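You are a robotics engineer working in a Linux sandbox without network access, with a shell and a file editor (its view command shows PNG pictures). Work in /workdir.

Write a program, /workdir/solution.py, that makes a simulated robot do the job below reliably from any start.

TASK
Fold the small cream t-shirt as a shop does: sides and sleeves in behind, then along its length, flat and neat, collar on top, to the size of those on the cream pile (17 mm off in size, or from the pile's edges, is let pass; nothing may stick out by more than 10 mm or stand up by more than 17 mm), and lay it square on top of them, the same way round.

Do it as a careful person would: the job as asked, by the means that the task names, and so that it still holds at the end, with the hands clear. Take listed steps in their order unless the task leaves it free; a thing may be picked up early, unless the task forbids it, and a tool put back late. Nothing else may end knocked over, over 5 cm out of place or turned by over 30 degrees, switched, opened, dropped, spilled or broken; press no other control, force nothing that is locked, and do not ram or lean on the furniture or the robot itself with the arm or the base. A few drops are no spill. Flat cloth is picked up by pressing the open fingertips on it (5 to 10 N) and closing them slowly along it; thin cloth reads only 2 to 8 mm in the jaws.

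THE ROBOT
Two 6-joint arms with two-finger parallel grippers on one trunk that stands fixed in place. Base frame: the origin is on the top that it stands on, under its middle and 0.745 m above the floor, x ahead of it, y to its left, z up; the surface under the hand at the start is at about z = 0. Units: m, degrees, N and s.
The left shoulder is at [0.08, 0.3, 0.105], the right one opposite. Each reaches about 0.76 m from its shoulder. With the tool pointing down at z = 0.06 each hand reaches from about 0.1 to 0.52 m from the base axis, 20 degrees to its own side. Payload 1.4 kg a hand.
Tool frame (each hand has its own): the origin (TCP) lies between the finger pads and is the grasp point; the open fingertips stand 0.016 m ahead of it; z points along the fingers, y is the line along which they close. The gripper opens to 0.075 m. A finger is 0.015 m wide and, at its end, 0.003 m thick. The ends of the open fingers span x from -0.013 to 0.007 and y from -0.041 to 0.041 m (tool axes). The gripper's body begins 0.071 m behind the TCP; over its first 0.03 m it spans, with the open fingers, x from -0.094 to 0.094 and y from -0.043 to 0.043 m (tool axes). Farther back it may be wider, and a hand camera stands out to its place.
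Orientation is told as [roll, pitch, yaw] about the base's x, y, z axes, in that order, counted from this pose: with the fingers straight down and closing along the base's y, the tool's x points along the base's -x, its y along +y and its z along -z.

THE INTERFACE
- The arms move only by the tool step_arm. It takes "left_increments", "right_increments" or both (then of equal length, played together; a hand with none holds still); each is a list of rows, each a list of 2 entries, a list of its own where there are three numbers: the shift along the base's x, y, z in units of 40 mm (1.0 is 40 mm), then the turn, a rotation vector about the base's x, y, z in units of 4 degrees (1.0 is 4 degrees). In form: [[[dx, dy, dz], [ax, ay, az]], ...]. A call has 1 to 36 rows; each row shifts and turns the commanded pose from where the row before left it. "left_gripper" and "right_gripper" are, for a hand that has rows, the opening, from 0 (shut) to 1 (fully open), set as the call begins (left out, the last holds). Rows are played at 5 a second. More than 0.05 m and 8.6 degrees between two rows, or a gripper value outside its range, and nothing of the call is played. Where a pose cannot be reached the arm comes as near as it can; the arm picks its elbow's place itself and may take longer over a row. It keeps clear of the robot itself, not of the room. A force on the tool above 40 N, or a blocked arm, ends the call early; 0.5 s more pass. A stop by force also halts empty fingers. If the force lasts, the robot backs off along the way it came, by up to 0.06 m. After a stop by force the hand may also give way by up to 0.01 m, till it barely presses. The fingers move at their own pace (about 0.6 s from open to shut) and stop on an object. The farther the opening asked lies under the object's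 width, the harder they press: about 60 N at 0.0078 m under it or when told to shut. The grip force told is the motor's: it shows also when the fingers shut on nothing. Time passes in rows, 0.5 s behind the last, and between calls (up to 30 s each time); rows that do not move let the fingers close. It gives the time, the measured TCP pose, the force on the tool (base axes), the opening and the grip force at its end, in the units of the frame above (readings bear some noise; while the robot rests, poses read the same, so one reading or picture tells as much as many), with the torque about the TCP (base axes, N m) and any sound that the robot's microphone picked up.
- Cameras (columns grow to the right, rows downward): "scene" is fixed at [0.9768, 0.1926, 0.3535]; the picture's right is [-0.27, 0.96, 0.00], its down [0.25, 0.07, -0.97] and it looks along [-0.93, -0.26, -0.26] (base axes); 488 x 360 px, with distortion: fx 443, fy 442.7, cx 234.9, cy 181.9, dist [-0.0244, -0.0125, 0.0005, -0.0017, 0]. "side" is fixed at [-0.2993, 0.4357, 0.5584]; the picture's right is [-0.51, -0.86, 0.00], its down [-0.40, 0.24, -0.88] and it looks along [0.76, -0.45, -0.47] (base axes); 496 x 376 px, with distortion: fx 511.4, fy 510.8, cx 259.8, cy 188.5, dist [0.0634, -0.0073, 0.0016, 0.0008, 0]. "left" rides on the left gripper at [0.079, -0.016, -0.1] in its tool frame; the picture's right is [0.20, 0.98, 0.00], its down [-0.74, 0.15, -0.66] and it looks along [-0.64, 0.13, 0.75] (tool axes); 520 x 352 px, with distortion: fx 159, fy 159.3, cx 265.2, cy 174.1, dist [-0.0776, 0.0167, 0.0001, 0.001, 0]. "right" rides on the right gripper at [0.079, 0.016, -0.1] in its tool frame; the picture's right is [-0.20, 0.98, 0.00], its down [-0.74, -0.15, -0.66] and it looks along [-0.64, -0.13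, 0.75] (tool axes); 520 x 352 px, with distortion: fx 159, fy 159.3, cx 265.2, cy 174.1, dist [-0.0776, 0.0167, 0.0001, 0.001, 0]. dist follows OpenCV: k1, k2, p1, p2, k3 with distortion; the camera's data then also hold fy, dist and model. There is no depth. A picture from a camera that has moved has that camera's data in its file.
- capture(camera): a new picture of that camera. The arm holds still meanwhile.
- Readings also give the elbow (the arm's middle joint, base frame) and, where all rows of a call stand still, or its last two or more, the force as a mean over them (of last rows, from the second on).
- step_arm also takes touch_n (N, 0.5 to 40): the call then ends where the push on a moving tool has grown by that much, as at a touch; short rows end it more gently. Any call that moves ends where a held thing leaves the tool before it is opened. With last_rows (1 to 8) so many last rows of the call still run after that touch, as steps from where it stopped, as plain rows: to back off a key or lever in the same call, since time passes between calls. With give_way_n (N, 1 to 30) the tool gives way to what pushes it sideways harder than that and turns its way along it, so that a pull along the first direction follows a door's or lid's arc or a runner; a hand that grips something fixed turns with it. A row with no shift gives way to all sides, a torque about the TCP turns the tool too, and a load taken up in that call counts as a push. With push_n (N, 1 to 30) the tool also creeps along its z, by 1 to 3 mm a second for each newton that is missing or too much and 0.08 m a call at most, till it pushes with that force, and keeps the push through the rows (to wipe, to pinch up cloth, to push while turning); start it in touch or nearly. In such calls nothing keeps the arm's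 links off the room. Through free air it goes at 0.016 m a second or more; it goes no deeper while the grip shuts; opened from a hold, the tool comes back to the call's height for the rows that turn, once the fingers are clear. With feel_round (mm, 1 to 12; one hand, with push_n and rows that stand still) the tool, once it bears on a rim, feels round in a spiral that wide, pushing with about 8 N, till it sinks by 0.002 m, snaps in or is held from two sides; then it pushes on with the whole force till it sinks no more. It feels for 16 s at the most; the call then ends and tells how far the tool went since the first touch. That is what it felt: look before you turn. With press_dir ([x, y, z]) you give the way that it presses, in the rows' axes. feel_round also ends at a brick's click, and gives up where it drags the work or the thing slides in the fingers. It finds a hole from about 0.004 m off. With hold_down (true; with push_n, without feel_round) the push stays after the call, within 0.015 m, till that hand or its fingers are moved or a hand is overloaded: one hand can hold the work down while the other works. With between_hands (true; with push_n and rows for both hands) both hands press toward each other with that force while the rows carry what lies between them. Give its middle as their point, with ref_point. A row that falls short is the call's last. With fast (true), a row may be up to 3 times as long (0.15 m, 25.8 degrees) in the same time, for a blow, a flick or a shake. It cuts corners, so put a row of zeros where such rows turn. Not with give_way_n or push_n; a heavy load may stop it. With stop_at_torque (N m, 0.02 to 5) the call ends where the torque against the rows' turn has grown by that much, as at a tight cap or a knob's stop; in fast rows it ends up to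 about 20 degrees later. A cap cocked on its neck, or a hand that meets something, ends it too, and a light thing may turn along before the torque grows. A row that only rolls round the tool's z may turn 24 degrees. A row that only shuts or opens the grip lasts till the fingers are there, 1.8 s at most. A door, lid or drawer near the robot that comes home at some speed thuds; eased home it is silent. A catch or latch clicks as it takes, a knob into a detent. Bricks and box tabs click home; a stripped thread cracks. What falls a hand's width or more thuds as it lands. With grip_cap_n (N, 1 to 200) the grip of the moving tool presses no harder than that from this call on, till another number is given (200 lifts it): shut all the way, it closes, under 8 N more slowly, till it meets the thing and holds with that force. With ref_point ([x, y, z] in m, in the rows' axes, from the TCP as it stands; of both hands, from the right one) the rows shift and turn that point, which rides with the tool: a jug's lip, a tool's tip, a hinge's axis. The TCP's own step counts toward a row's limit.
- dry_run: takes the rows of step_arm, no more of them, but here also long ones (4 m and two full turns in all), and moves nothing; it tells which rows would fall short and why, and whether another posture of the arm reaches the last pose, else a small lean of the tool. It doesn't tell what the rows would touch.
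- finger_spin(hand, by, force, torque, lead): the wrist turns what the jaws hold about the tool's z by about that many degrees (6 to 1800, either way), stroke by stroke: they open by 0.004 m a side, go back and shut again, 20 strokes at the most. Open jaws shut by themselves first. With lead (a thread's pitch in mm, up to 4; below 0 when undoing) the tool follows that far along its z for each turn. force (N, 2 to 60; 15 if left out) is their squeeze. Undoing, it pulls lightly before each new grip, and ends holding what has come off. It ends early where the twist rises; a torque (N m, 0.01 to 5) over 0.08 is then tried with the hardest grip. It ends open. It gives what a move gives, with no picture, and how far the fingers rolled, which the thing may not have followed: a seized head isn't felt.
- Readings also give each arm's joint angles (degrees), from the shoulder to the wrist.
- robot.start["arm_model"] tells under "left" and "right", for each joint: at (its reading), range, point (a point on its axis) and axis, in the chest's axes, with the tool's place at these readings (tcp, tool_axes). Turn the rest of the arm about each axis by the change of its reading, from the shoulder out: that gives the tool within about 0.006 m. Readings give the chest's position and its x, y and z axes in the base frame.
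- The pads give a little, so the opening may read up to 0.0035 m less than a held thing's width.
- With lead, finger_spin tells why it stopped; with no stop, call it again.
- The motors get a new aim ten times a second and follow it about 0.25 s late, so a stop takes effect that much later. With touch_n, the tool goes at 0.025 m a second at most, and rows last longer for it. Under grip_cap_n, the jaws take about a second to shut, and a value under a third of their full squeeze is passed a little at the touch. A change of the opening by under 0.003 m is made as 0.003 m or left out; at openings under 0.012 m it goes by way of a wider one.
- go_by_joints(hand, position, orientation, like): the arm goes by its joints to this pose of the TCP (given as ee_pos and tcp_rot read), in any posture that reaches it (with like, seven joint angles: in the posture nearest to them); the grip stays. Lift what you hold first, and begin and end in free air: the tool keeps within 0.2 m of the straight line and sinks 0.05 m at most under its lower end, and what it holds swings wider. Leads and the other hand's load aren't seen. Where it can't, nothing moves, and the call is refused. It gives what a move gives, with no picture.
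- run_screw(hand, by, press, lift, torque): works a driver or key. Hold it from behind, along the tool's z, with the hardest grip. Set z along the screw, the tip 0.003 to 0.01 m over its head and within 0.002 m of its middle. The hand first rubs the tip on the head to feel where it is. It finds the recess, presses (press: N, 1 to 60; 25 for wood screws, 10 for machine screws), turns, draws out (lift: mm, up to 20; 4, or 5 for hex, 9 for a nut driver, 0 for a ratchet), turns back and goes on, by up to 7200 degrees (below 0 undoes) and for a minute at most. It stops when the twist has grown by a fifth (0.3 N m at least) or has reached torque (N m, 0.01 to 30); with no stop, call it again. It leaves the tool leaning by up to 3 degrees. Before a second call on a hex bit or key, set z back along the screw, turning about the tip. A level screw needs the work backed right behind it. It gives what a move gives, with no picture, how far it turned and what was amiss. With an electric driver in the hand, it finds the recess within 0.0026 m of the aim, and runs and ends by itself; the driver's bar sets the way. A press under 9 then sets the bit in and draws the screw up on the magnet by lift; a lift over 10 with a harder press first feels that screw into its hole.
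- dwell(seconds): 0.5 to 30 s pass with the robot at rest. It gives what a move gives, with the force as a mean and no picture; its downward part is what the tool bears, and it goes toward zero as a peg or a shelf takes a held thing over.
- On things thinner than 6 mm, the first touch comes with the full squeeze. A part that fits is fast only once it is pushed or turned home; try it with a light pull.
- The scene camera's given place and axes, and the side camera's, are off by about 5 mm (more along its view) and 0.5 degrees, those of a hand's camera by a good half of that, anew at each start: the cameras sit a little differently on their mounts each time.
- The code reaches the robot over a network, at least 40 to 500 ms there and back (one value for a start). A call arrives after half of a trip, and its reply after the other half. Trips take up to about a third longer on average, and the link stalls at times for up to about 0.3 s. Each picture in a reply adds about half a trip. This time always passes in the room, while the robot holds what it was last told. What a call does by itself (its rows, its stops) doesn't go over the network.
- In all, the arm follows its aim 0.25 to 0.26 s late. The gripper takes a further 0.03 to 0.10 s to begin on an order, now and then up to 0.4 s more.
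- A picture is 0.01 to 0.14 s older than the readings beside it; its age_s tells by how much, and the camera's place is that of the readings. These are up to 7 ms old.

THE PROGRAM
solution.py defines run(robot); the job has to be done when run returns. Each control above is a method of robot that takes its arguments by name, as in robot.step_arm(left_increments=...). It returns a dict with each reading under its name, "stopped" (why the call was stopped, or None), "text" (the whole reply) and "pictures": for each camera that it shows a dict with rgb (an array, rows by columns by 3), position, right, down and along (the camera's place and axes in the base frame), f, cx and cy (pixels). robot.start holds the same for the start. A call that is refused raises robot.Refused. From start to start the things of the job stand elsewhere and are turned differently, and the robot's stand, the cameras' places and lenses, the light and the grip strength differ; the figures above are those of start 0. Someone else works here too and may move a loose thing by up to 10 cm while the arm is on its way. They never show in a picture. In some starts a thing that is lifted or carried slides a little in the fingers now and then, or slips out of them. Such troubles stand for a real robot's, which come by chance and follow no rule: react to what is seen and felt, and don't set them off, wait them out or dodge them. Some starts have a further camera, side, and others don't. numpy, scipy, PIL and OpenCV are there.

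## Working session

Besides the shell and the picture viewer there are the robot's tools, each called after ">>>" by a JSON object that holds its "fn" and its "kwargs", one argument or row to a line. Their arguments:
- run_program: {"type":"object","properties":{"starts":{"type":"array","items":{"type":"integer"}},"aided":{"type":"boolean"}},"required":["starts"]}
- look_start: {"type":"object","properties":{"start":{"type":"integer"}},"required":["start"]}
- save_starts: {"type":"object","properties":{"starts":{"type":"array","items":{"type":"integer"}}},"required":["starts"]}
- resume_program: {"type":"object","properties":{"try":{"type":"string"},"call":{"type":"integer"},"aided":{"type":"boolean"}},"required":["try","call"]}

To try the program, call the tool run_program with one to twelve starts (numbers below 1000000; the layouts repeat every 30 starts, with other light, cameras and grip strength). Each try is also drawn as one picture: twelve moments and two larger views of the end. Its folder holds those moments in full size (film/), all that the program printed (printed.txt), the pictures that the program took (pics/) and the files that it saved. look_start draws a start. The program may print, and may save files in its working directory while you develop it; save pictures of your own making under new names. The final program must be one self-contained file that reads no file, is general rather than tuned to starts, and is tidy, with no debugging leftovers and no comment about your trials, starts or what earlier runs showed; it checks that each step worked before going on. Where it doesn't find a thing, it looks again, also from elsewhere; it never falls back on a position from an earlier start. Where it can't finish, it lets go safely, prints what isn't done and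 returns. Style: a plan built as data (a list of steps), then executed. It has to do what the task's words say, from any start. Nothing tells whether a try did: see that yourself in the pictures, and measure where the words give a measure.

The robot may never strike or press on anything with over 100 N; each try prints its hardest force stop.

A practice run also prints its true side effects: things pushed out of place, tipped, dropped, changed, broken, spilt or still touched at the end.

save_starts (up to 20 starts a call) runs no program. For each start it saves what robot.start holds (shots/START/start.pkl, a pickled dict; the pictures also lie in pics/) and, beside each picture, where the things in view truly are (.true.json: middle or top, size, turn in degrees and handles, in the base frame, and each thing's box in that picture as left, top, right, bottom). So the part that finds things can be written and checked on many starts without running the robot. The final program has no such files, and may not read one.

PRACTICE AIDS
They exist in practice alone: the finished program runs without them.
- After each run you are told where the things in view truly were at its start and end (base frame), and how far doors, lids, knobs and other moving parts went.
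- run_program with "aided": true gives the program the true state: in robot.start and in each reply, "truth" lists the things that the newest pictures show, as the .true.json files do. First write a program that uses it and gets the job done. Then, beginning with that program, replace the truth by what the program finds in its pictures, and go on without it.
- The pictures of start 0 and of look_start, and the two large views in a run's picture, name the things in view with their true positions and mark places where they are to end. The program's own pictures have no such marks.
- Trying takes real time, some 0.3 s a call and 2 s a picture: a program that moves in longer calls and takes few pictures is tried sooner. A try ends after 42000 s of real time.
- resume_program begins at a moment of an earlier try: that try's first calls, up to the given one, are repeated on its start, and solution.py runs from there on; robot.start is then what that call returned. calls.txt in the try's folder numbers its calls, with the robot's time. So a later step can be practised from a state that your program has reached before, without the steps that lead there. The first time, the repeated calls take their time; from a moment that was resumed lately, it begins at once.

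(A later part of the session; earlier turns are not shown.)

```bash
cd /workdir && cat src/p1.py
```

```text
"""Fold the cream t-shirt as a shop does and lay it on the cream pile.

Both hands pinch the cloth on a fold line, lift it until it hangs, and sweep it
down so that the hanging part goes underneath: first each side with its sleeve,
then the hem. The middle is then drawn on over the hem, which rolls the fold up
to half the length. Last, a finger slides under each side of the folded shirt to
carry it to the pile. The hand cameras are matched against the outlines of shirt
and pile, which tells both where these are and where the fingertips truly are.
"""
import copy
import itertools
from collections import namedtuple

import cv2
import numpy as np
from scipy.linalg import block_diag
from scipy.ndimage import map_coordinates
from scipy.spatial.transform import Rotation

SIDES = ("left", "right")
UP = np.array([0.0, 0.0, 1.0])
TOOL_X, TOOL_Y, TOOL_Z = np.eye(3)
TOOL_DOWN = np.diag([-1.0, 1.0, -1.0])
FINGERTIP = np.array([-0.003, 0.0, 0.016])
TIP_CORNERS = np.array([(-0.006, 0.0, 0.016), (0.007, 0.0, 0.016)])
LENS = np.array([0.079, 0.0, -0.1])
FULL_GAP = 0.075


class Failed(Exception):
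    """A step did not work and cannot be put right."""


class Setback(Failed):
    """A step did not work, but may after a new look round, from so many steps back."""

    def __init__(self, reason, steps_back=0):
        super().__init__(reason)
        self.steps_back = steps_back


def unit(vector):
    return vector / np.linalg.norm(vector, axis=-1, keepdims=True)


def turn(rotvec):
    return Rotation.from_rotvec(rotvec).as_matrix()


def turn_between(first, second):
    return Rotation.from_matrix(second @ np.swapaxes(first, -1, -2)).as_rotvec()


def heading(angle):
    return np.array([np.cos(angle), np.sin(angle), 0.0])


# ---------------------------------------------------------------- kinematics

class Arm:
    """One arm's kinematics, and the balls that stand for its bulk."""

    JOINTS = [0, 1, 3, 4, 5, 6]
    # Link, place in the link's axes and radius (mm), from the foot outward.
    BALLS = np.array([
        (0, 29, 0, 0, 55), (1, 3, 10, 0, 58), (1, 2, 67, -2, 45), (1, 0, 125, -2, 41), (1, 0, 199, 2, 48),
        (1, 9, 257, -3, 53), (1, -14, 262, 1, 48), (2, 28, 35, -43, 59), (2, -26, 31, -48, 60), (2, 0, 85, -42, 47),
        (2, 0, 141, -31, 41), (2, 0, 195, -14, 42), (2, 0, 251, 4, 53), (3, 0, 87, -24, 40), (3, 0, 86, 20, 34),
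        (4, -42, 3, 0, 37), (4, -32, 27, -4, 27), (5, -85, 45, -62, 13), (5, -85, -45, -62, 13), (5, -45, 0, -80, 25),
        (5, -8, 45, -64, 20), (5, -8, -45, -64, 20), (5, 34, -13, -124, 8), (5, 88, -17, -110, 17),
        (5, -10, 0, -37, 24), (5, -3, 0, 0, 20)])
    LINKS, OFFSETS, RADII = BALLS[:, 0], BALLS[:, 1:4] / 1000, BALLS[:, 4] / 1000
    UPPER, WRIST = LINKS <= 1, LINKS >= 3

    def __init__(self, start, side):
        model, chest = start["arm_model"][side], np.array(start["chest position"])
        self.sign = 1.0 if side == "left" else -1.0
        self.rest = np.radians(np.array(model["at"])[self.JOINTS])
        self.low, self.high = np.radians(np.array(model["range"])[self.JOINTS]).T
        self.points = np.array(model["point"])[self.JOINTS] + chest
        self.axes = unit(np.array(model["axis"])[self.JOINTS])
        self.tcp = np.array(model["tcp"]) + chest
        self.tool = Rotation.from_matrix(np.array(model["tool_axes"]).T).as_matrix()

    def flawed(self, flaws):
        """A copy with a small turn and shift before each joint and before the tool, and six errors of angle."""
        arm, rot, shift, places, rots = copy.copy(self), np.eye(3), 0.0, [], []
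        twists = flaws[:42].reshape(7, 6)
        for pivot, small_turn, small_shift in zip([*self.points, self.tcp], turn(twists[:, :3]), twists[:, 3:]):
            places.append(rot @ (pivot + small_shift) + shift)
            rot = rot @ small_turn
            shift = places[-1] - rot @ pivot
            rots.append(rot)
        arm.points, arm.tcp, arm.tool = np.array(places[:6]), places[6], rot @ self.tool
        arm.axes = np.einsum("kij,kj->ki", rots[:6], self.axes)
        arm.rest = self.rest - flaws[42:]
        return arm

    def chain(self, q):
        """TCP, tool axes, joint points and joint axes for joint angles of shape (..., 6)."""
        rot, shift = np.broadcast_to(np.eye(3), q.shape[:-1] + (3, 3)), 0.0
        points, axes = [], []
        for k, cross in enumerate(np.cross(np.eye(3), self.axes[:, None])):
            points.append(rot @ self.points[k] + shift)
            axes.append(rot @ self.axes[k])
            angle = (q[..., k] - self.rest[k])[..., None, None]
            rot = rot @ (np.eye(3) + np.sin(angle) * cross + (1 - np.cos(angle)) * (cross @ cross))
            shift = points[k] - rot @ self.points[k]
        return rot @ self.tcp + shift, rot @ self.tool, np.stack(points, -2), np.stack(axes, -2)

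    def angles_for(self, tcp, tool, q):
        """Joint angles near q that give this pose."""
        for _ in range(6):
            here, axes_here, points, axes = self.chain(q)
            jacobian = np.vstack([np.cross(axes, here - points).T, axes.T])
            error = np.r_[tcp - here, turn_between(axes_here, tool)]
            q = q + np.linalg.solve(jacobian.T @ jacobian + 1e-5 * np.eye(6), jacobian.T @ error)
        return q

    def balls(self, chain):
        tcp, tool, points, axes = chain
        pivots = axes[..., :5, :] * np.array([self.sign, 1, 1, 1, self.sign])[:, None]
        across = unit(np.cross(pivots, np.diff(points, axis=-2)))
        frames = np.stack([pivots, np.cross(across, pivots), across], -1)
        frames = np.concatenate([frames, tool[..., None, :, :] * [1, self.sign, 1]], -3)[..., self.LINKS, :, :]
        origins = np.concatenate([points[..., :5, :], tcp[..., None, :]], -2)[..., self.LINKS, :]
        return origins + np.einsum("...ij,...j->...i", frames, self.OFFSETS)


# ------------------------------------------------------------------ postures

# A point of the tool is to be at a place, give or take slack. Each aim is
# (axis of the tool, direction in the room, wanted cosine between them, slack).
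Goal = namedtuple("Goal", "point place slack aims")


def grip_goal(place, ridge, outward, point, lean=0.0, slack=0.002, level=0.35, square=0.25, upright=0.6, up=UP):
    """That point of the fingers at place, closing across ridge, the wrist leaning outward by lean degrees."""
    fingers = -np.cos(np.radians(lean)) * up - np.sin(np.radians(lean)) * outward
    return Goal(point, place, slack,
                [(TOOL_Y, ridge, 0.0, square), (TOOL_Y, fingers, 0.0, level), (TOOL_Z, ridge, 0.0, upright),
                 (TOOL_Z, fingers, 1.0, 0.6)])


def look_goal(target, height, wide, aside=0.0):
    """The camera looking at target from that height and that shift aside, the wide side of its view along wide."""
    clear_view, sight = unit(np.array([-0.24, 0.0, 1.0])), -unit(height * UP + aside)
    return Goal(LENS, target + height * UP + aside, 0.03,
                [(clear_view, np.cross(wide, sight), 0.0, 0.06), (clear_view, wide, 0.0, 0.35),
                 (TOOL_X, wide, 0.0, 0.3), (TOOL_Z, sight, 1.0, 0.5)])


class Planner:
    """Finds joint angles for both arms along a row of waypoints by least squares."""

    MAST = np.array([(-0.08 * z, 0.0, z) for z in (0.025, 0.085, 0.14, 0.2, 0.26, 0.32)])
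    MAST_RADII = np.array([0.06, 0.04, 0.026, 0.025, 0.025, 0.025])
    JOINT_MARGIN = np.radians([8, 8, 30, 4, 15, 6])
    RAISE = np.radians([0, -15, -10, 0, 0])
    ROOM = 0.44

    def __init__(self, arms):
        self.arms = self.true_arms = arms
        self.pile = None
        self.bounds = [-self.ROOM, self.ROOM]
        self.wariness = self.apart = 0.0

    def hindrances(self, q, true_balls, floor):
        """How far the arms come too near their limits, themselves and the room, in units of slack."""
        def gaps(first, second, first_radii, second_radii):
            squares = (first ** 2).sum(-1)[..., None] + (second ** 2).sum(-1)[..., None, :]
            squares = squares - 2 * first @ np.swapaxes(second, -1, -2)
            return (np.sqrt(np.maximum(squares, 1e-9)) - second_radii).min(-1) - first_radii

        radii, upper, wrist = Arm.RADII, Arm.UPPER, Arm.WRIST
        read_balls = [arm.balls(arm.chain(q[..., k, :])) for k, arm in enumerate(self.arms)]
        near = [room + self.apart + self.wariness - gaps(*balls, radii, radii)
                for room, balls in ((0.016, read_balls), (0.008, true_balls))]
        margin = radii[wrist] + 0.008
        margin[-1] = -0.02
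        for k, arm in enumerate(self.arms):
            read, true = read_balls[k], true_balls[k][..., wrist, :]
            for others, sizes in ((read[..., upper, :], radii[upper]), (self.MAST, self.MAST_RADII)):
                near.append(0.01 + self.wariness - gaps(read[..., wrist, :], others, radii[wrist], sizes))
            near.append(np.maximum(margin, radii[wrist] + floor[:, None]) - true[..., 2])
            sideways = true_balls[k][..., 1]
            near.append(np.maximum(sideways - self.bounds[1], self.bounds[0] - sideways) + radii)
            if self.pile is not None:
                near.append(np.maximum(margin, radii[wrist] + floor[:, None] / 2) - self.pile.distance(true))
            angles = q[..., k, :]
            beyond = np.maximum(arm.low - angles, angles - arm.high) + self.JOINT_MARGIN
            near.append(0.15 * beyond + self.wariness / 2)
        return np.maximum(np.concatenate(near, -1), 0) / 0.004

    def terms(self, q, wishes, floor):
        """Residuals of each waypoint, what is to change little between waypoints, and what over the whole way."""
        points, places, slacks, axes, directions, cosines, aim_slacks, span, twist = wishes
        chains = [arm.chain(q[..., k, :]) for k, arm in enumerate(self.true_arms)]
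        tcp, tool = (np.stack([chain[i] for chain in chains], -2 - i) for i in (0, 1))
        there = tcp + np.einsum("...ij,...j->...i", tool, points)
        aims = (np.einsum("...ij,...tj,...ti->...t", tool, axes, directions) - cosines) / aim_slacks
        line = there[..., 0, :] - there[..., 1, :]
        stretch = span * (np.linalg.norm(line, axis=-1) - np.linalg.norm(places[:, 0] - places[:, 1], axis=-1)) / 0.001
        flat = q.shape[:-2] + (-1,)
        between_tips = unit(np.diff(tcp + tool @ FINGERTIP, axis=-2)[..., 0, :])
        line_in_hands = np.einsum("...kij,...i->...kj", tool, between_tips).reshape(flat)
        balls = [arm.balls(chain) for arm, chain in zip(self.arms, chains)]
        residuals = [((there - places) / slacks).reshape(flat), aims.reshape(flat), stretch[..., None],
                     self.hindrances(q, balls, floor)]
        steady = [q.reshape(flat) / 0.5, tool.reshape(flat) / 0.45, tcp.reshape(flat) / 0.3, line_in_hands / twist]
        return np.concatenate(residuals, -1), np.concatenate(steady, -1), line_in_hands / max(twist, 0.5)

    def solve(self, waypoints, q, floor=-1.0, fixed=(), twist=None, rounds=40):
        """Joint angles (waypoints, 2, 6) near the guess q, and their cost. Waypoints in fixed stay as guessed.

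        With twist the hands hold cloth between them: they keep their distance, and each turns against
        the line between them by about that little from one waypoint to the next.
        """
        count = len(waypoints)
        free = Goal(FINGERTIP, UP, 1e3, [(TOOL_Z, UP, 0.0, 1e3)] * 4)
        goals = [[waypoint.get(side, free) for side in SIDES] for waypoint in waypoints]
        wishes = [np.array([[goal[i] * np.ones(3) for goal in pair] for pair in goals]) for i in range(3)]
        wishes += [np.array([[[aim[i] for aim in goal.aims] for goal in pair] for pair in goals]) for i in range(4)]
        wishes += [np.array([bool(twist and waypoint) for waypoint in waypoints]), twist or np.inf]
        floor = np.ones(count) * floor
        loose = np.ones((count, 12), bool)
        loose[list(fixed)] = False
        loose = loose.ravel()
        nudges = np.vstack([np.zeros(12), 1e-4 * np.eye(12)]).reshape(13, 1, 2, 6)

        def linearise(q):
            parts = self.terms(q + nudges, wishes, floor)
            blocks = np.eye(count), np.diff(np.eye(count), axis=0), np.eye(count) - np.eye(count)[0]
            jacobian = [np.einsum("ab,jbm->ambj", block, (part[1:] - part[0]) / 1e-4).reshape(-1, 12 * count)
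                        for block, part in zip(blocks, parts)]
            residual = np.concatenate([(block @ part[0]).ravel() for block, part in zip(blocks, parts)])
            live = residual != 0
            return residual[live], np.vstack(jacobian)[live][:, loose]

        damping = 30.0
        residual, jacobian = linearise(q)
        for _ in range(rounds):
            step = np.zeros(12 * count)
            step[loose] = -np.linalg.solve(jacobian.T @ jacobian + damping * np.eye(loose.sum()), jacobian.T @ residual)
            trial = q + np.clip(step, -0.4, 0.4).reshape(q.shape)
            outcome = linearise(trial)
            gain = residual @ residual - outcome[0] @ outcome[0]
            if gain > 0:
                q, (residual, jacobian), damping = trial, outcome, damping / 3
                if gain < 0.01 and damping < 10:
                    break
            else:
                damping = damping * 5 + 1
        return q, residual @ residual

    def guesses(self, waypoints, side, spins):
        """First guesses for one arm: one for each way round that the hand could take."""
        arm = self.arms[SIDES.index(side)]
        places = np.array([waypoint[side].place for waypoint in waypoints]) - arm.points[0]
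        reach = np.clip(np.hypot(places[:, 0], places[:, 1]), 0.15, 0.7)
        q = np.tile(np.radians([0.0, 0.0, 0.0, 50.0, 90.0, 0.0]), (len(waypoints), 1))
        q[:, 0] = np.arctan2(places[:, 1], places[:, 0]) * arm.axes[0, 2]
        q[:, 1] = np.radians(np.interp(reach, [0.15, 0.4, 0.7], [-25, 15, 55]))
        q[:, 2] = np.radians(np.interp(reach, [0.15, 0.4, 0.7], [130, 90, 45]))
        return [q + np.radians([0, 0, 0, 0, 0, spin]) for spin in spins]

    def best(self, waypoints, twist=None, near=None, spins=(-70, 70)):
        """The cheapest solution over the ways round that the hands could take, favouring a posture if given."""
        starts = itertools.product(*[self.guesses(waypoints, side, spins) for side in SIDES])
        tries = [self.solve(waypoints, np.stack(start, 1), twist=twist, rounds=18) for start in starts]
        costs = [cost + (0 if near is None else 0.5 * np.sum((q[0] - near) ** 2)) for q, cost in tries]
        return self.solve(waypoints, tries[np.argmin(costs)][0], twist=twist)

    def transit(self, first, last, least_share=0.0):
        """A way through free air between two postures; where it must, by a detour toward the resting posture."""
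        ways = []
        for share in (least_share, 0.6, 1.0):
            via = (first + last) / 2
            via[:, :5] += share * (np.array([arm.rest[:5] for arm in self.arms]) + self.RAISE - via[:, :5])
            legs = [np.linspace(one, other, int(np.clip(np.abs(other - one).max() / 0.15, 1, 7)) + 1)
                    for one, other in ((first, via), (via, last))]
            q = np.concatenate([legs[0], legs[1][1:]])
            q = self.solve([{}] * len(q), q, floor=0.06, fixed=(0, -1), rounds=25)[0]
            fine = np.linspace(q[:-1], q[1:], 5, axis=1).reshape(-1, 2, 6)
            balls = [arm.balls(arm.chain(fine[:, k])) for k, arm in enumerate(self.true_arms)]
            near = self.hindrances(fine, balls, np.full(len(fine), -1.0))
            ways.append(((near - np.maximum(near[0], near[-1])).max(), q[1:]))
            if ways[-1][0] < 1.5:
                break
        return min(ways, key=lambda way: way[0])[1]
```

```bash
cd /workdir && cat src/dev.py src/vary.py src/none.py; cat lg.sh hang3.py
```

```text
# ================= development only
import os, pickle, time, traceback
np.set_printoptions(precision=1, suppress=True, linewidth=220)
START = int(os.getcwd().split('start')[-1].split('_')[0]) if 'start' in os.getcwd() else -1
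_f = open('log.txt', 'w'); _t0 = time.time(); _J = []; _n = [0]; _views = []; _calls = []; _truth = []
SNAP_STEPS = (9,)
def log(*a): print(*a, file=_f, flush=True)
def _wrap(cls, name, before=None, after=None):
    orig = getattr(cls, name)
    def f(self, *a, **k):
        if before: before(self, *a, **k)
        r = orig(self, *a, **k)
        if after: after(self, r, *a, **k)
        return r
    setattr(cls, name, f); return f
def _snap(tag, cams=('scene', 'side')):
    rig = _J[0].hands.rig
    for c in cams:
        try: r = rig.robot.capture(camera=c)
        except Exception: continue
        _n[0] += 1; cv2.imwrite('s%03d_%s_%s.jpg' % (_n[0], tag, c), r['pictures'][c]['rgb'][:, :, ::-1], [1, 93])
        if 'truth' in r: _truth.append((_n[0], tag, r['truth']))
def _before(rig, rows, **k): _calls.append(dict(q0=rig.q.copy(), pose0=list(rig.poses), trail=rig.trailing.copy(), rows=rows, k=k))
def _play(rig, ok, rows, **k):
    r = rig.reply; j = _J[0].hands; _calls[-1].update(q1=rig.q.copy(), pose1=list(rig.poses), ok=ok, text=r['text'])
    why = '' if ok else 'CUT %s ' % r['stopped'] + ' / '.join(l for l in r['text'].split('\n') if 'reach' in l or 'stop' in l or 'sound' in l)
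    log('t%.0f w%.0f n%d' % (r['t'], time.time() - _t0, len(next(iter(rows.values())))), *('%s=%s' % (a[:4], b) for a, b in k.items() if a != 'press_dir'), 'tips', *(j.tips() * 1e3), 'gap', rig.gaps * 1e3, 'Fz', *[r[s + '_contact_force'][2] for s in SIDES], why)
_wrap(Rig, 'play', before=_before, after=_play)
def _follow(rig, ok, path, **k):
    j = _J[0].hands; want = np.array([(lambda c: c[0] + c[1] @ FINGERTIP)(a.chain(q)) for a, q in zip(j.planner.true_arms, path[-1])])
    log('      miss', *((j.tips() - want) * 1e3), 'dq', np.degrees(np.abs(rig.q - path[-1]).max(1)))
    _calls[-1]['path'] = np.array(path)
    if rig.gaps.max() < 0.015 and _step_now[0] in SNAP_STEPS and len(path) + _step_now[0] > 8: _snap('held')
_wrap(Rig, 'follow', after=_follow)
_wrap(Hands, 'let_go', after=lambda j, r, fold, spots: len(spots) == 1 and _snap('gone'))
def _overlay(W, v, things, z=2):
    im = v.lens['rgb']; im = np.clip(im * (235 / np.percentile(im, 97)), 0, 255).astype(np.uint8)[:, :, ::-1]; im = cv2.resize(im, None, fx=z, fy=z, interpolation=cv2.INTER_CUBIC)
    for t in things:
        seen = W.edges(v, t, np.arange(-2, 2.1))[3]
        for p, s in zip(v.project(t.outline(None, v.place)), seen): cv2.circle(im, tuple(np.round((p + .5) * z - .5).astype(int).tolist()), 2, (0, 200, 0) if s else (0, 0, 255), -1)
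        for p in t.marks(v)[1]: cv2.circle(im, tuple(np.round((p + .5) * z - .5).astype(int).tolist()), 3, (255, 255, 0), 1)
    return im
def _obs(W, shares, v, things, **k):
    _n[0] += 1; cv2.imwrite('s%03d_fit_%s.jpg' % (_n[0], v.side), _overlay(W, v, things), [1, 85])
    rot, sh = W.correction(v.side, v.q); tip = rot @ (v.tcp + v.tool @ FINGERTIP) + sh; s = W.shirt.values
    log('   fit%d' % _n[0], v.side[0], np.array(shares) * 100, 'tip own', _J[0].work.own(tip) * 1e3, 'z%.1f' % (tip[2] * 1e3), 'marks', len(_J[0].work.marks(v)[0]), 'shirt', _J[0].work.values[:3] * [1e3, 1e3, 57.3], _J[0].work.values[3:] * 1e3 if W.shirt.folded else '', 'pile', W.pile.values * [1e3, 1e3, 57.3, 1e3])
    _views.append(dict(n=_n[0], pic=v.lens, side=v.side, q=v.q, tcp=v.tcp, tool=v.tool, gap=v.gap, place=v.place, axes=v.axes, read_place=v.read_place, obstacles=v.obstacles, shirt=s.copy(), folded=list(W.shirt.folded), pile=W.pile.values.copy(), packet=W.packet.values.copy(), at=_step_now[0], shares=shares))
_wrap(World, 'observe', after=_obs)
_wrap(Job, '__init__', after=lambda j, r, robot: _J.append(j))
def _top(j, r, goals):
    for v in r:
        j.world.settle(v); _views.append(dict(n=-_n[0], step=_step_now[0], pic=v.lens, side=v.side, q=v.q, tcp=v.tcp, tool=v.tool, gap=v.gap, place=v.place, axes=v.axes, read_place=v.read_place, obstacles=v.obstacles, shirt=j.world.shirt.values.copy(), folded=list(j.world.shirt.folded), pile=j.world.pile.values.copy()))
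_wrap(Hands, 'look_from', after=_top); _step_now = [0]; _count = [0]
class _Robot:
    def __init__(s, robot, start): s.robot, s.start, s.Refused = robot, start, robot.Refused
    def __getattr__(s, name):
        def f(**k): _count[0] += 1; return getattr(s.robot, name)(**k)
        return f
def _save(j, i):
    W, g = j.world, j.hands.rig
    pickle.dump(dict(start=dict(g.robot.start), mean=W.mean, cov=W.cov, last_q=W.last_q, folded=j.shirt.folded, extent=j.shirt.extent, apart=j.planner.apart, print_image=j.shirt.print_image, trailing=g.trailing, lens=g.lens_shifts, reply={k: v for k, v in g.reply.items() if k != 'pictures'}, room=j.room, count=_count[0], packed=j.work is j.packet), open('job%d.pkl' % i, 'wb'))
def _load(j, S):
    W, g = j.world, j.hands.rig
    W.adopt(S['mean']); W.cov, W.last_q, j.shirt.folded, j.shirt.print_image, g.trailing, g.lens_shifts = (S[k] for k in ('cov', 'last_q', 'folded', 'print_image', 'trailing', 'lens'))
    j.shirt.extent = S.get('extent', Shirt.LENGTH); j.planner.apart = S.get('apart', 0); j.room = S.get('room', .475 if abs(j.pile.values[1]) < .32 else .515); j.shirt.retrace(); g.read(S['reply']); j.planner.true_arms = [W.true_arm(s) for s in SIDES]; j.keep_clear_of_pile(); j.work = j.packet if S['packed'] else j.shirt; j.work.found = j.pile.found = True; _count[0] = S['count']
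def _step(i, name, fn):
    def f(job, **k):
        if i < _first[0]: return
        if i > 1 and i % 2 and not os.path.exists('job%d.pkl' % i): _save(job, i)
        _step_now[0] = i; log('==', i, name, 'call', _count[0])
        try: return fn(job, **k)
        except Failed as e: log('TROUBLE', repr(e)); print('trouble', i, e); raise
        finally:
            if i == len(PLAN) - 1: _snap('end')
            elif i and i % 2 == 0: _snap('fold')
    return f
PLAN[:] = [Step(n, _step(i, n, f), a) for i, (n, f, a) in enumerate(PLAN)]
_wrap(Hands, 'scoop', after=lambda h, r, *a: _snap('grip', ('left', 'right')))
_run = run; _first = [0]; RESUME = None
def run(robot):
    global START
    start = robot.start
    if RESUME:
        S = pickle.load(open('/workdir/runs/%s/job%d.pkl' % RESUME[:2], 'rb')); start = S['start']; _first[0] = RESUME[-1]; START = 'R'
        _wrap(Job, '__init__', after=lambda j, r, robot: _load(j, S))
    for k, v in VARY.get(START, {}).items(): setattr(globals()[k.split('.')[0]], k.split('.')[1], v)
    log('start', START, RESUME, VARY.get(START))
    for t in start.get('truth', []):
        if 'shirt' in t['name']: log('   truth', {k: v for k, v in t.items() if k in ('centre', 'yaw', 'neck', 'own_corners')})
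    try: _run(_Robot(robot, start))
    except Exception: log(traceback.format_exc()); print(traceback.format_exc()[-400:])
    pickle.dump(dict(cams={c: {k: np.array(v) for k, v in p.items() if k != 'rgb'} for c, p in start['pictures'].items()}, views=_views, calls=_calls, truth=_truth, start={k: v for k, v in start.items() if k != 'pictures'}), open('views.pkl', 'wb'))
VARY = {}

#!/bin/bash
# lg.sh run from to : compact log of the moves from the press on
sed -n "/^== $2/,/^== $3/p" runs/${1/s/_start}/log.txt | sed -n '/push/,$p' | sed -E 's/ w[0-9]+ / /; s/pile \[.*//; s/ marks.*shirt/ S/; s/ dq.*//; s/([0-9][0-9])\.[0-9]?/\1/g; s/  +/ /g; s/\[ /[/g; s/ \]/]/g' | awk '/^ miss/{printf "%s",$0;next}{printf "\n%s",$0}' | cut -c1-${4:-210}
import pickle,sys,numpy as np
np.set_printoptions(precision=0,suppress=True,linewidth=220)
for d in sys.argv[1:]:
    D=pickle.load(open(d+'/views.pkl','rb')); pl=max([x for x in D['start']['truth'] if 'folded' in x['name']],key=lambda x:x['centre'][2])
    a=np.radians(pl['yaw']+270); al=np.array([np.cos(a),np.sin(a),0]); M=np.array([np.cross([0,0,1],al),al,[0,0,1]]); c=np.array(pl['centre'])*[1,1,0]; f=lambda p:np.round((np.array(p)-c)@M.T*1e3).astype(int)
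    go=False; last=-9; print(d[5:]); s=lambda P:' '.join(','.join(map(str,p)) for p in P)
    for n,tag,t in D['truth']:
        X=[x for x in t if 'neck' in x]; go|=tag=='grip' or 'ALL' in __import__('os').environ
        if not go or not X or n==last+1 or tag=='grip': continue
        last=n; x=X[0]; C=f(x['corners']); C=C[np.argsort(C[:,1])]; C=np.vstack([C[:2][np.argsort(C[:2,0])],C[2:][np.argsort(C[2:,0])]])
        print('  ',n,'neck',s([f(x['neck'])]),'corn',s(C),'hem',s(f(x['own_corners'][:2])),'top %.0f'%(x['top_z']*1e3))
```

```bash
cd /workdir && ./lg.sh 033s37 9 10 170; ./lg.sh 033s50 9 10 170; echo; python hang3.py runs/033_start37 runs/033_start50
```

```text
t180 n8 push=3.0 tips [236 91 27] [221 -101 29] gap [59 59] Fz 5.0 3.1 
t182 n8 push=3.0 tips [236 52 29] [223 -59 30] gap [59 60] Fz 2.1 1.7 
t183 n1 push=3.0 tips [236 48 29] [224 -59 29] gap [59 59] Fz 3.8 3.8 
t184 n5 open=0.0 tips [236 56 14] [225 -65 13] gap [4.5 4.5] Fz 1.8 2.9 
t186 n3 tips [230 59 24] [222 -67 24] gap [4.5 4.5] Fz -0.4 -1.7 
t188 n10 tips [236 56 128] [222 -63 127] gap [4.5 4.5] Fz -1.7 -1.5  miss [-2. -2.5 -2.] [-3.8 -0.4 -2.6]
t192 n13 tips [311 246 169] [300 128 169] gap [4.5 4.5] Fz -1.1 -0.9  miss [-3.3 -4.2 -0.7] [-2.1 0.4 -1.2]
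 fit67 l [94] tip own [-259 -60] z168 S [227 -6.4 174] [-0. 90 5.1 -1.7 -0.8 -0.6 -0.5 -0.] 
t194 n8 tips [307 357 170] [289 241 166] gap [4.5 4.5] Fz 1.3 -1.5  miss [0.8 -4.5 3.1] [-0.2 1.5 2.7]
t197 n7 tips [320 359 107] [308 244 115] gap [4.5 4.5] Fz 0.6 -1.7  miss [-5.5 -3.5 -5.8] [-1.5 2.4 2.5]
t199 n7 tips [362 356 81] [349 238 83] gap [4.5 4.5] Fz -1.8 -0.7  miss [-1.4 -2.1 0.2] [1.3 1.8 2.3]
t201 n5 tips [364 357 65] [349 239 66] gap [4.5 4.5] Fz 0.4 -1.0  miss [4.3 -1.8 4.7] [5. 1.5 5.1]
t202 n3 open=0.024 tips [364 366 64] [350 229 57] gap [4.5 24] Fz 0.5 -0.5 
t204 n7 tips [364 367 64] [346 170 108] gap [4.5 24] Fz 2.2 -0.4  miss [0.5 0.9 -0.2] [-3.5 -1.6 -14]
t206 n3 open=0.024 tips [370 377 61] [345 169 107] gap [24 24] Fz 0.2 0.1 
t208 n7 tips [371 413 134] [344 169 107] gap [24 24] Fz -0.5 -0.1  miss [-0.4 2.2 -5.5] [-0.1 -0. 0.]
== 10 check how it lies call 154

t201 n8 push=3.0 tips [555 139 27] [555 -41 30] gap [59 59] Fz 4.9 3.1 
t203 n8 push=3.0 tips [561 121 29] [561 -22 31] gap [59 59] Fz 5.1 5.2 
t205 n5 push=3.0 tips [564 96 30] [561 -2.9 32] gap [59 59] Fz 6.3 2.4 
t207 n5 open=0.0 tips [555 95 11] [554 -0. 13] gap [8.4 8.7] Fz 1.0 1.4 
t208 n3 tips [551 96 20] [549 -0.7 20] gap [8.4 8.7] Fz -0.2 0.5 
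t211 n8 tips [550 89 112] [547 -1.8 110] gap [8.4 8.7] Fz -0.7 -0.6  miss [-2. -4.3 -17] [-2. -0.2 -17]
t215 n13 tips [442 -63 169] [428 -151 180] gap [8.4 8.7] Fz 1.6 -0.1  miss [-2.2 0.1 -2.3] [3.4 5.8 7.8]
 fit67 r [nan] tip own [-195 -130] z181 S [558 45 -0.] [0. 18 0.3 -4.5 3.9 -0.6 -0.8 -0.9] 
t218 n9 tips [508 -164 168] [493 -253 173] gap [8.4 8.6] Fz -0.4 -1.8  miss [-4.6 -0.6 7.8] [-1. 4.4 8.9]
t220 n3 tips [513 -166 157] [497 -256 163] gap [8.4 8.6] Fz -0.5 -0.3  miss [0.9 -2.9 -2.4] [2.8 0.8 -1.8]
t222 n6 tips [506 -169 115] [485 -260 117] gap [8.4 8.6] Fz -0.9 1.1  miss [0.2 -1.7 1.5] [3.8 0.2 3.9]
t226 n7 tips [469 -158 86] [444 -249 79] gap [8.4 8.6] Fz -2.2 1.4  miss [-0.6 0.7 4.2] [0.1 1.1 -2.5]
t227 n3 tips [467 -160 67] [443 -252 77] gap [8.4 8.6] Fz 0.1 -0.1  miss [-3.3 -1.4 -14] [-0.3 -1.7 -4.6]
t230 n5 tips [468 -158 61] [443 -250 64] gap [8.4 8.6] Fz -0.4 1.0  miss [-5.3 1.9 -0.8] [-4.9 1.7 2.3]
t232 n3 open=0.024 tips [480 -140 62] [446 -271 60] gap [24 8.6] Fz 0.3 1.2 
t234 n7 tips [501 -75 104] [446 -268 60] gap [24 8.6] Fz -1.9 2.5  miss [4.3 0.7 -6.5] [-0.2 2.2 0.1]
t236 n3 open=0.024 tips [500 -74 105] [446 -273 56] gap [24 23] Fz -1.7 -0.3 
t238 n7 tips [500 -74 105] [433 -324 124] gap [24 23] Fz 0.2 -0.6  miss [0. 0. 0.] [2.7 -1.7 -1.8]
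== 10 check how it lies call 161

033_start37
   63 neck 312,-18,102 corn 218,-2,131 392,-24,137 242,161,80 412,169,86 hem 302,31,98 343,42,97 top 154
   65 neck 108,-67,153 corn 18,-44,186 189,-70,186 41,115,112 213,115,124 hem 97,-16,141 141,-5,141 top 203
   68 neck 2,-45,166 corn -81,-21,209 82,-39,200 -74,130,107 96,134,105 hem -16,3,147 30,17,144 top 212
   70 neck -2,-58,105 corn -85,-34,145 70,-55,153 -73,129,45 99,122,62 hem -22,-11,83 30,1,88 top 161
   72 neck -5,-100,75 corn -88,-78,117 71,-97,120 -77,111,58 93,100,66 hem -23,-53,55 28,-40,56 top 128
   74 neck -6,-99,45 corn -91,-85,86 72,-102,85 -79,110,56 91,101,64 hem -25,-54,47 27,-41,48 top 102
   76 neck -20,-98,43 corn -101,-83,86 55,-104,73 -82,114,54 86,94,62 hem -34,-51,48 20,-43,49 top 100
   78 neck -21,-100,43 corn -119,-81,40 58,-106,67 -82,115,52 87,96,57 hem -34,-52,48 20,-43,48 top 84
   82 neck -21,-100,43 corn -119,-81,41 58,-106,67 -82,115,52 87,96,57 hem -34,-52,48 20,-43,48 top 84
033_start50
   63 neck 242,-56,57 corn 161,-48,86 323,-90,75 207,109,64 363,73,83 hem 239,-15,102 277,-32,101 top 133
   65 neck 67,-128,136 corn -8,-129,179 153,-152,136 11,29,137 171,15,134 hem 66,-86,178 109,-100,165 top 216
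   68 neck -10,-37,127 corn -83,-39,172 73,-64,137 -70,114,120 91,100,119 hem -11,7,167 26,-10,161 top 209
   70 neck -11,-31,115 corn -85,-35,160 72,-58,127 -72,115,105 89,103,106 hem -13,11,155 25,-4,151 top 197
   72 neck -14,-42,77 corn -92,-43,121 71,-63,87 -79,106,59 83,102,62 hem -20,0,115 23,-12,110 top 155
   74 neck -10,-85,48 corn -94,-83,83 75,-104,61 -78,96,59 83,81,64 hem -21,-44,83 28,-58,79 top 118
   76 neck -17,-87,43 corn -97,-84,82 71,-109,51 -78,97,54 81,81,45 hem -23,-43,79 27,-62,64 top 116
   78 neck -14,-92,43 corn -84,-99,72 74,-111,45 -78,96,55 82,83,64 hem -22,-46,65 32,-64,59 top 99
   80 neck -34,-97,45 corn -108,-83,59 55,-107,52 -85,110,48 72,88,47 hem -43,-35,56 7,-59,56 top 95
   82 neck -39,-100,43 corn -121,-83,34 49,-109,50 -85,111,45 72,88,47 hem -50,-36,57 6,-60,56 top 83
   86 neck -39,-100,43 corn -121,-83,34 49,-109,50 -85,111,45 72,88,47 hem -50,-36,57 6,-60,56 top 83
```

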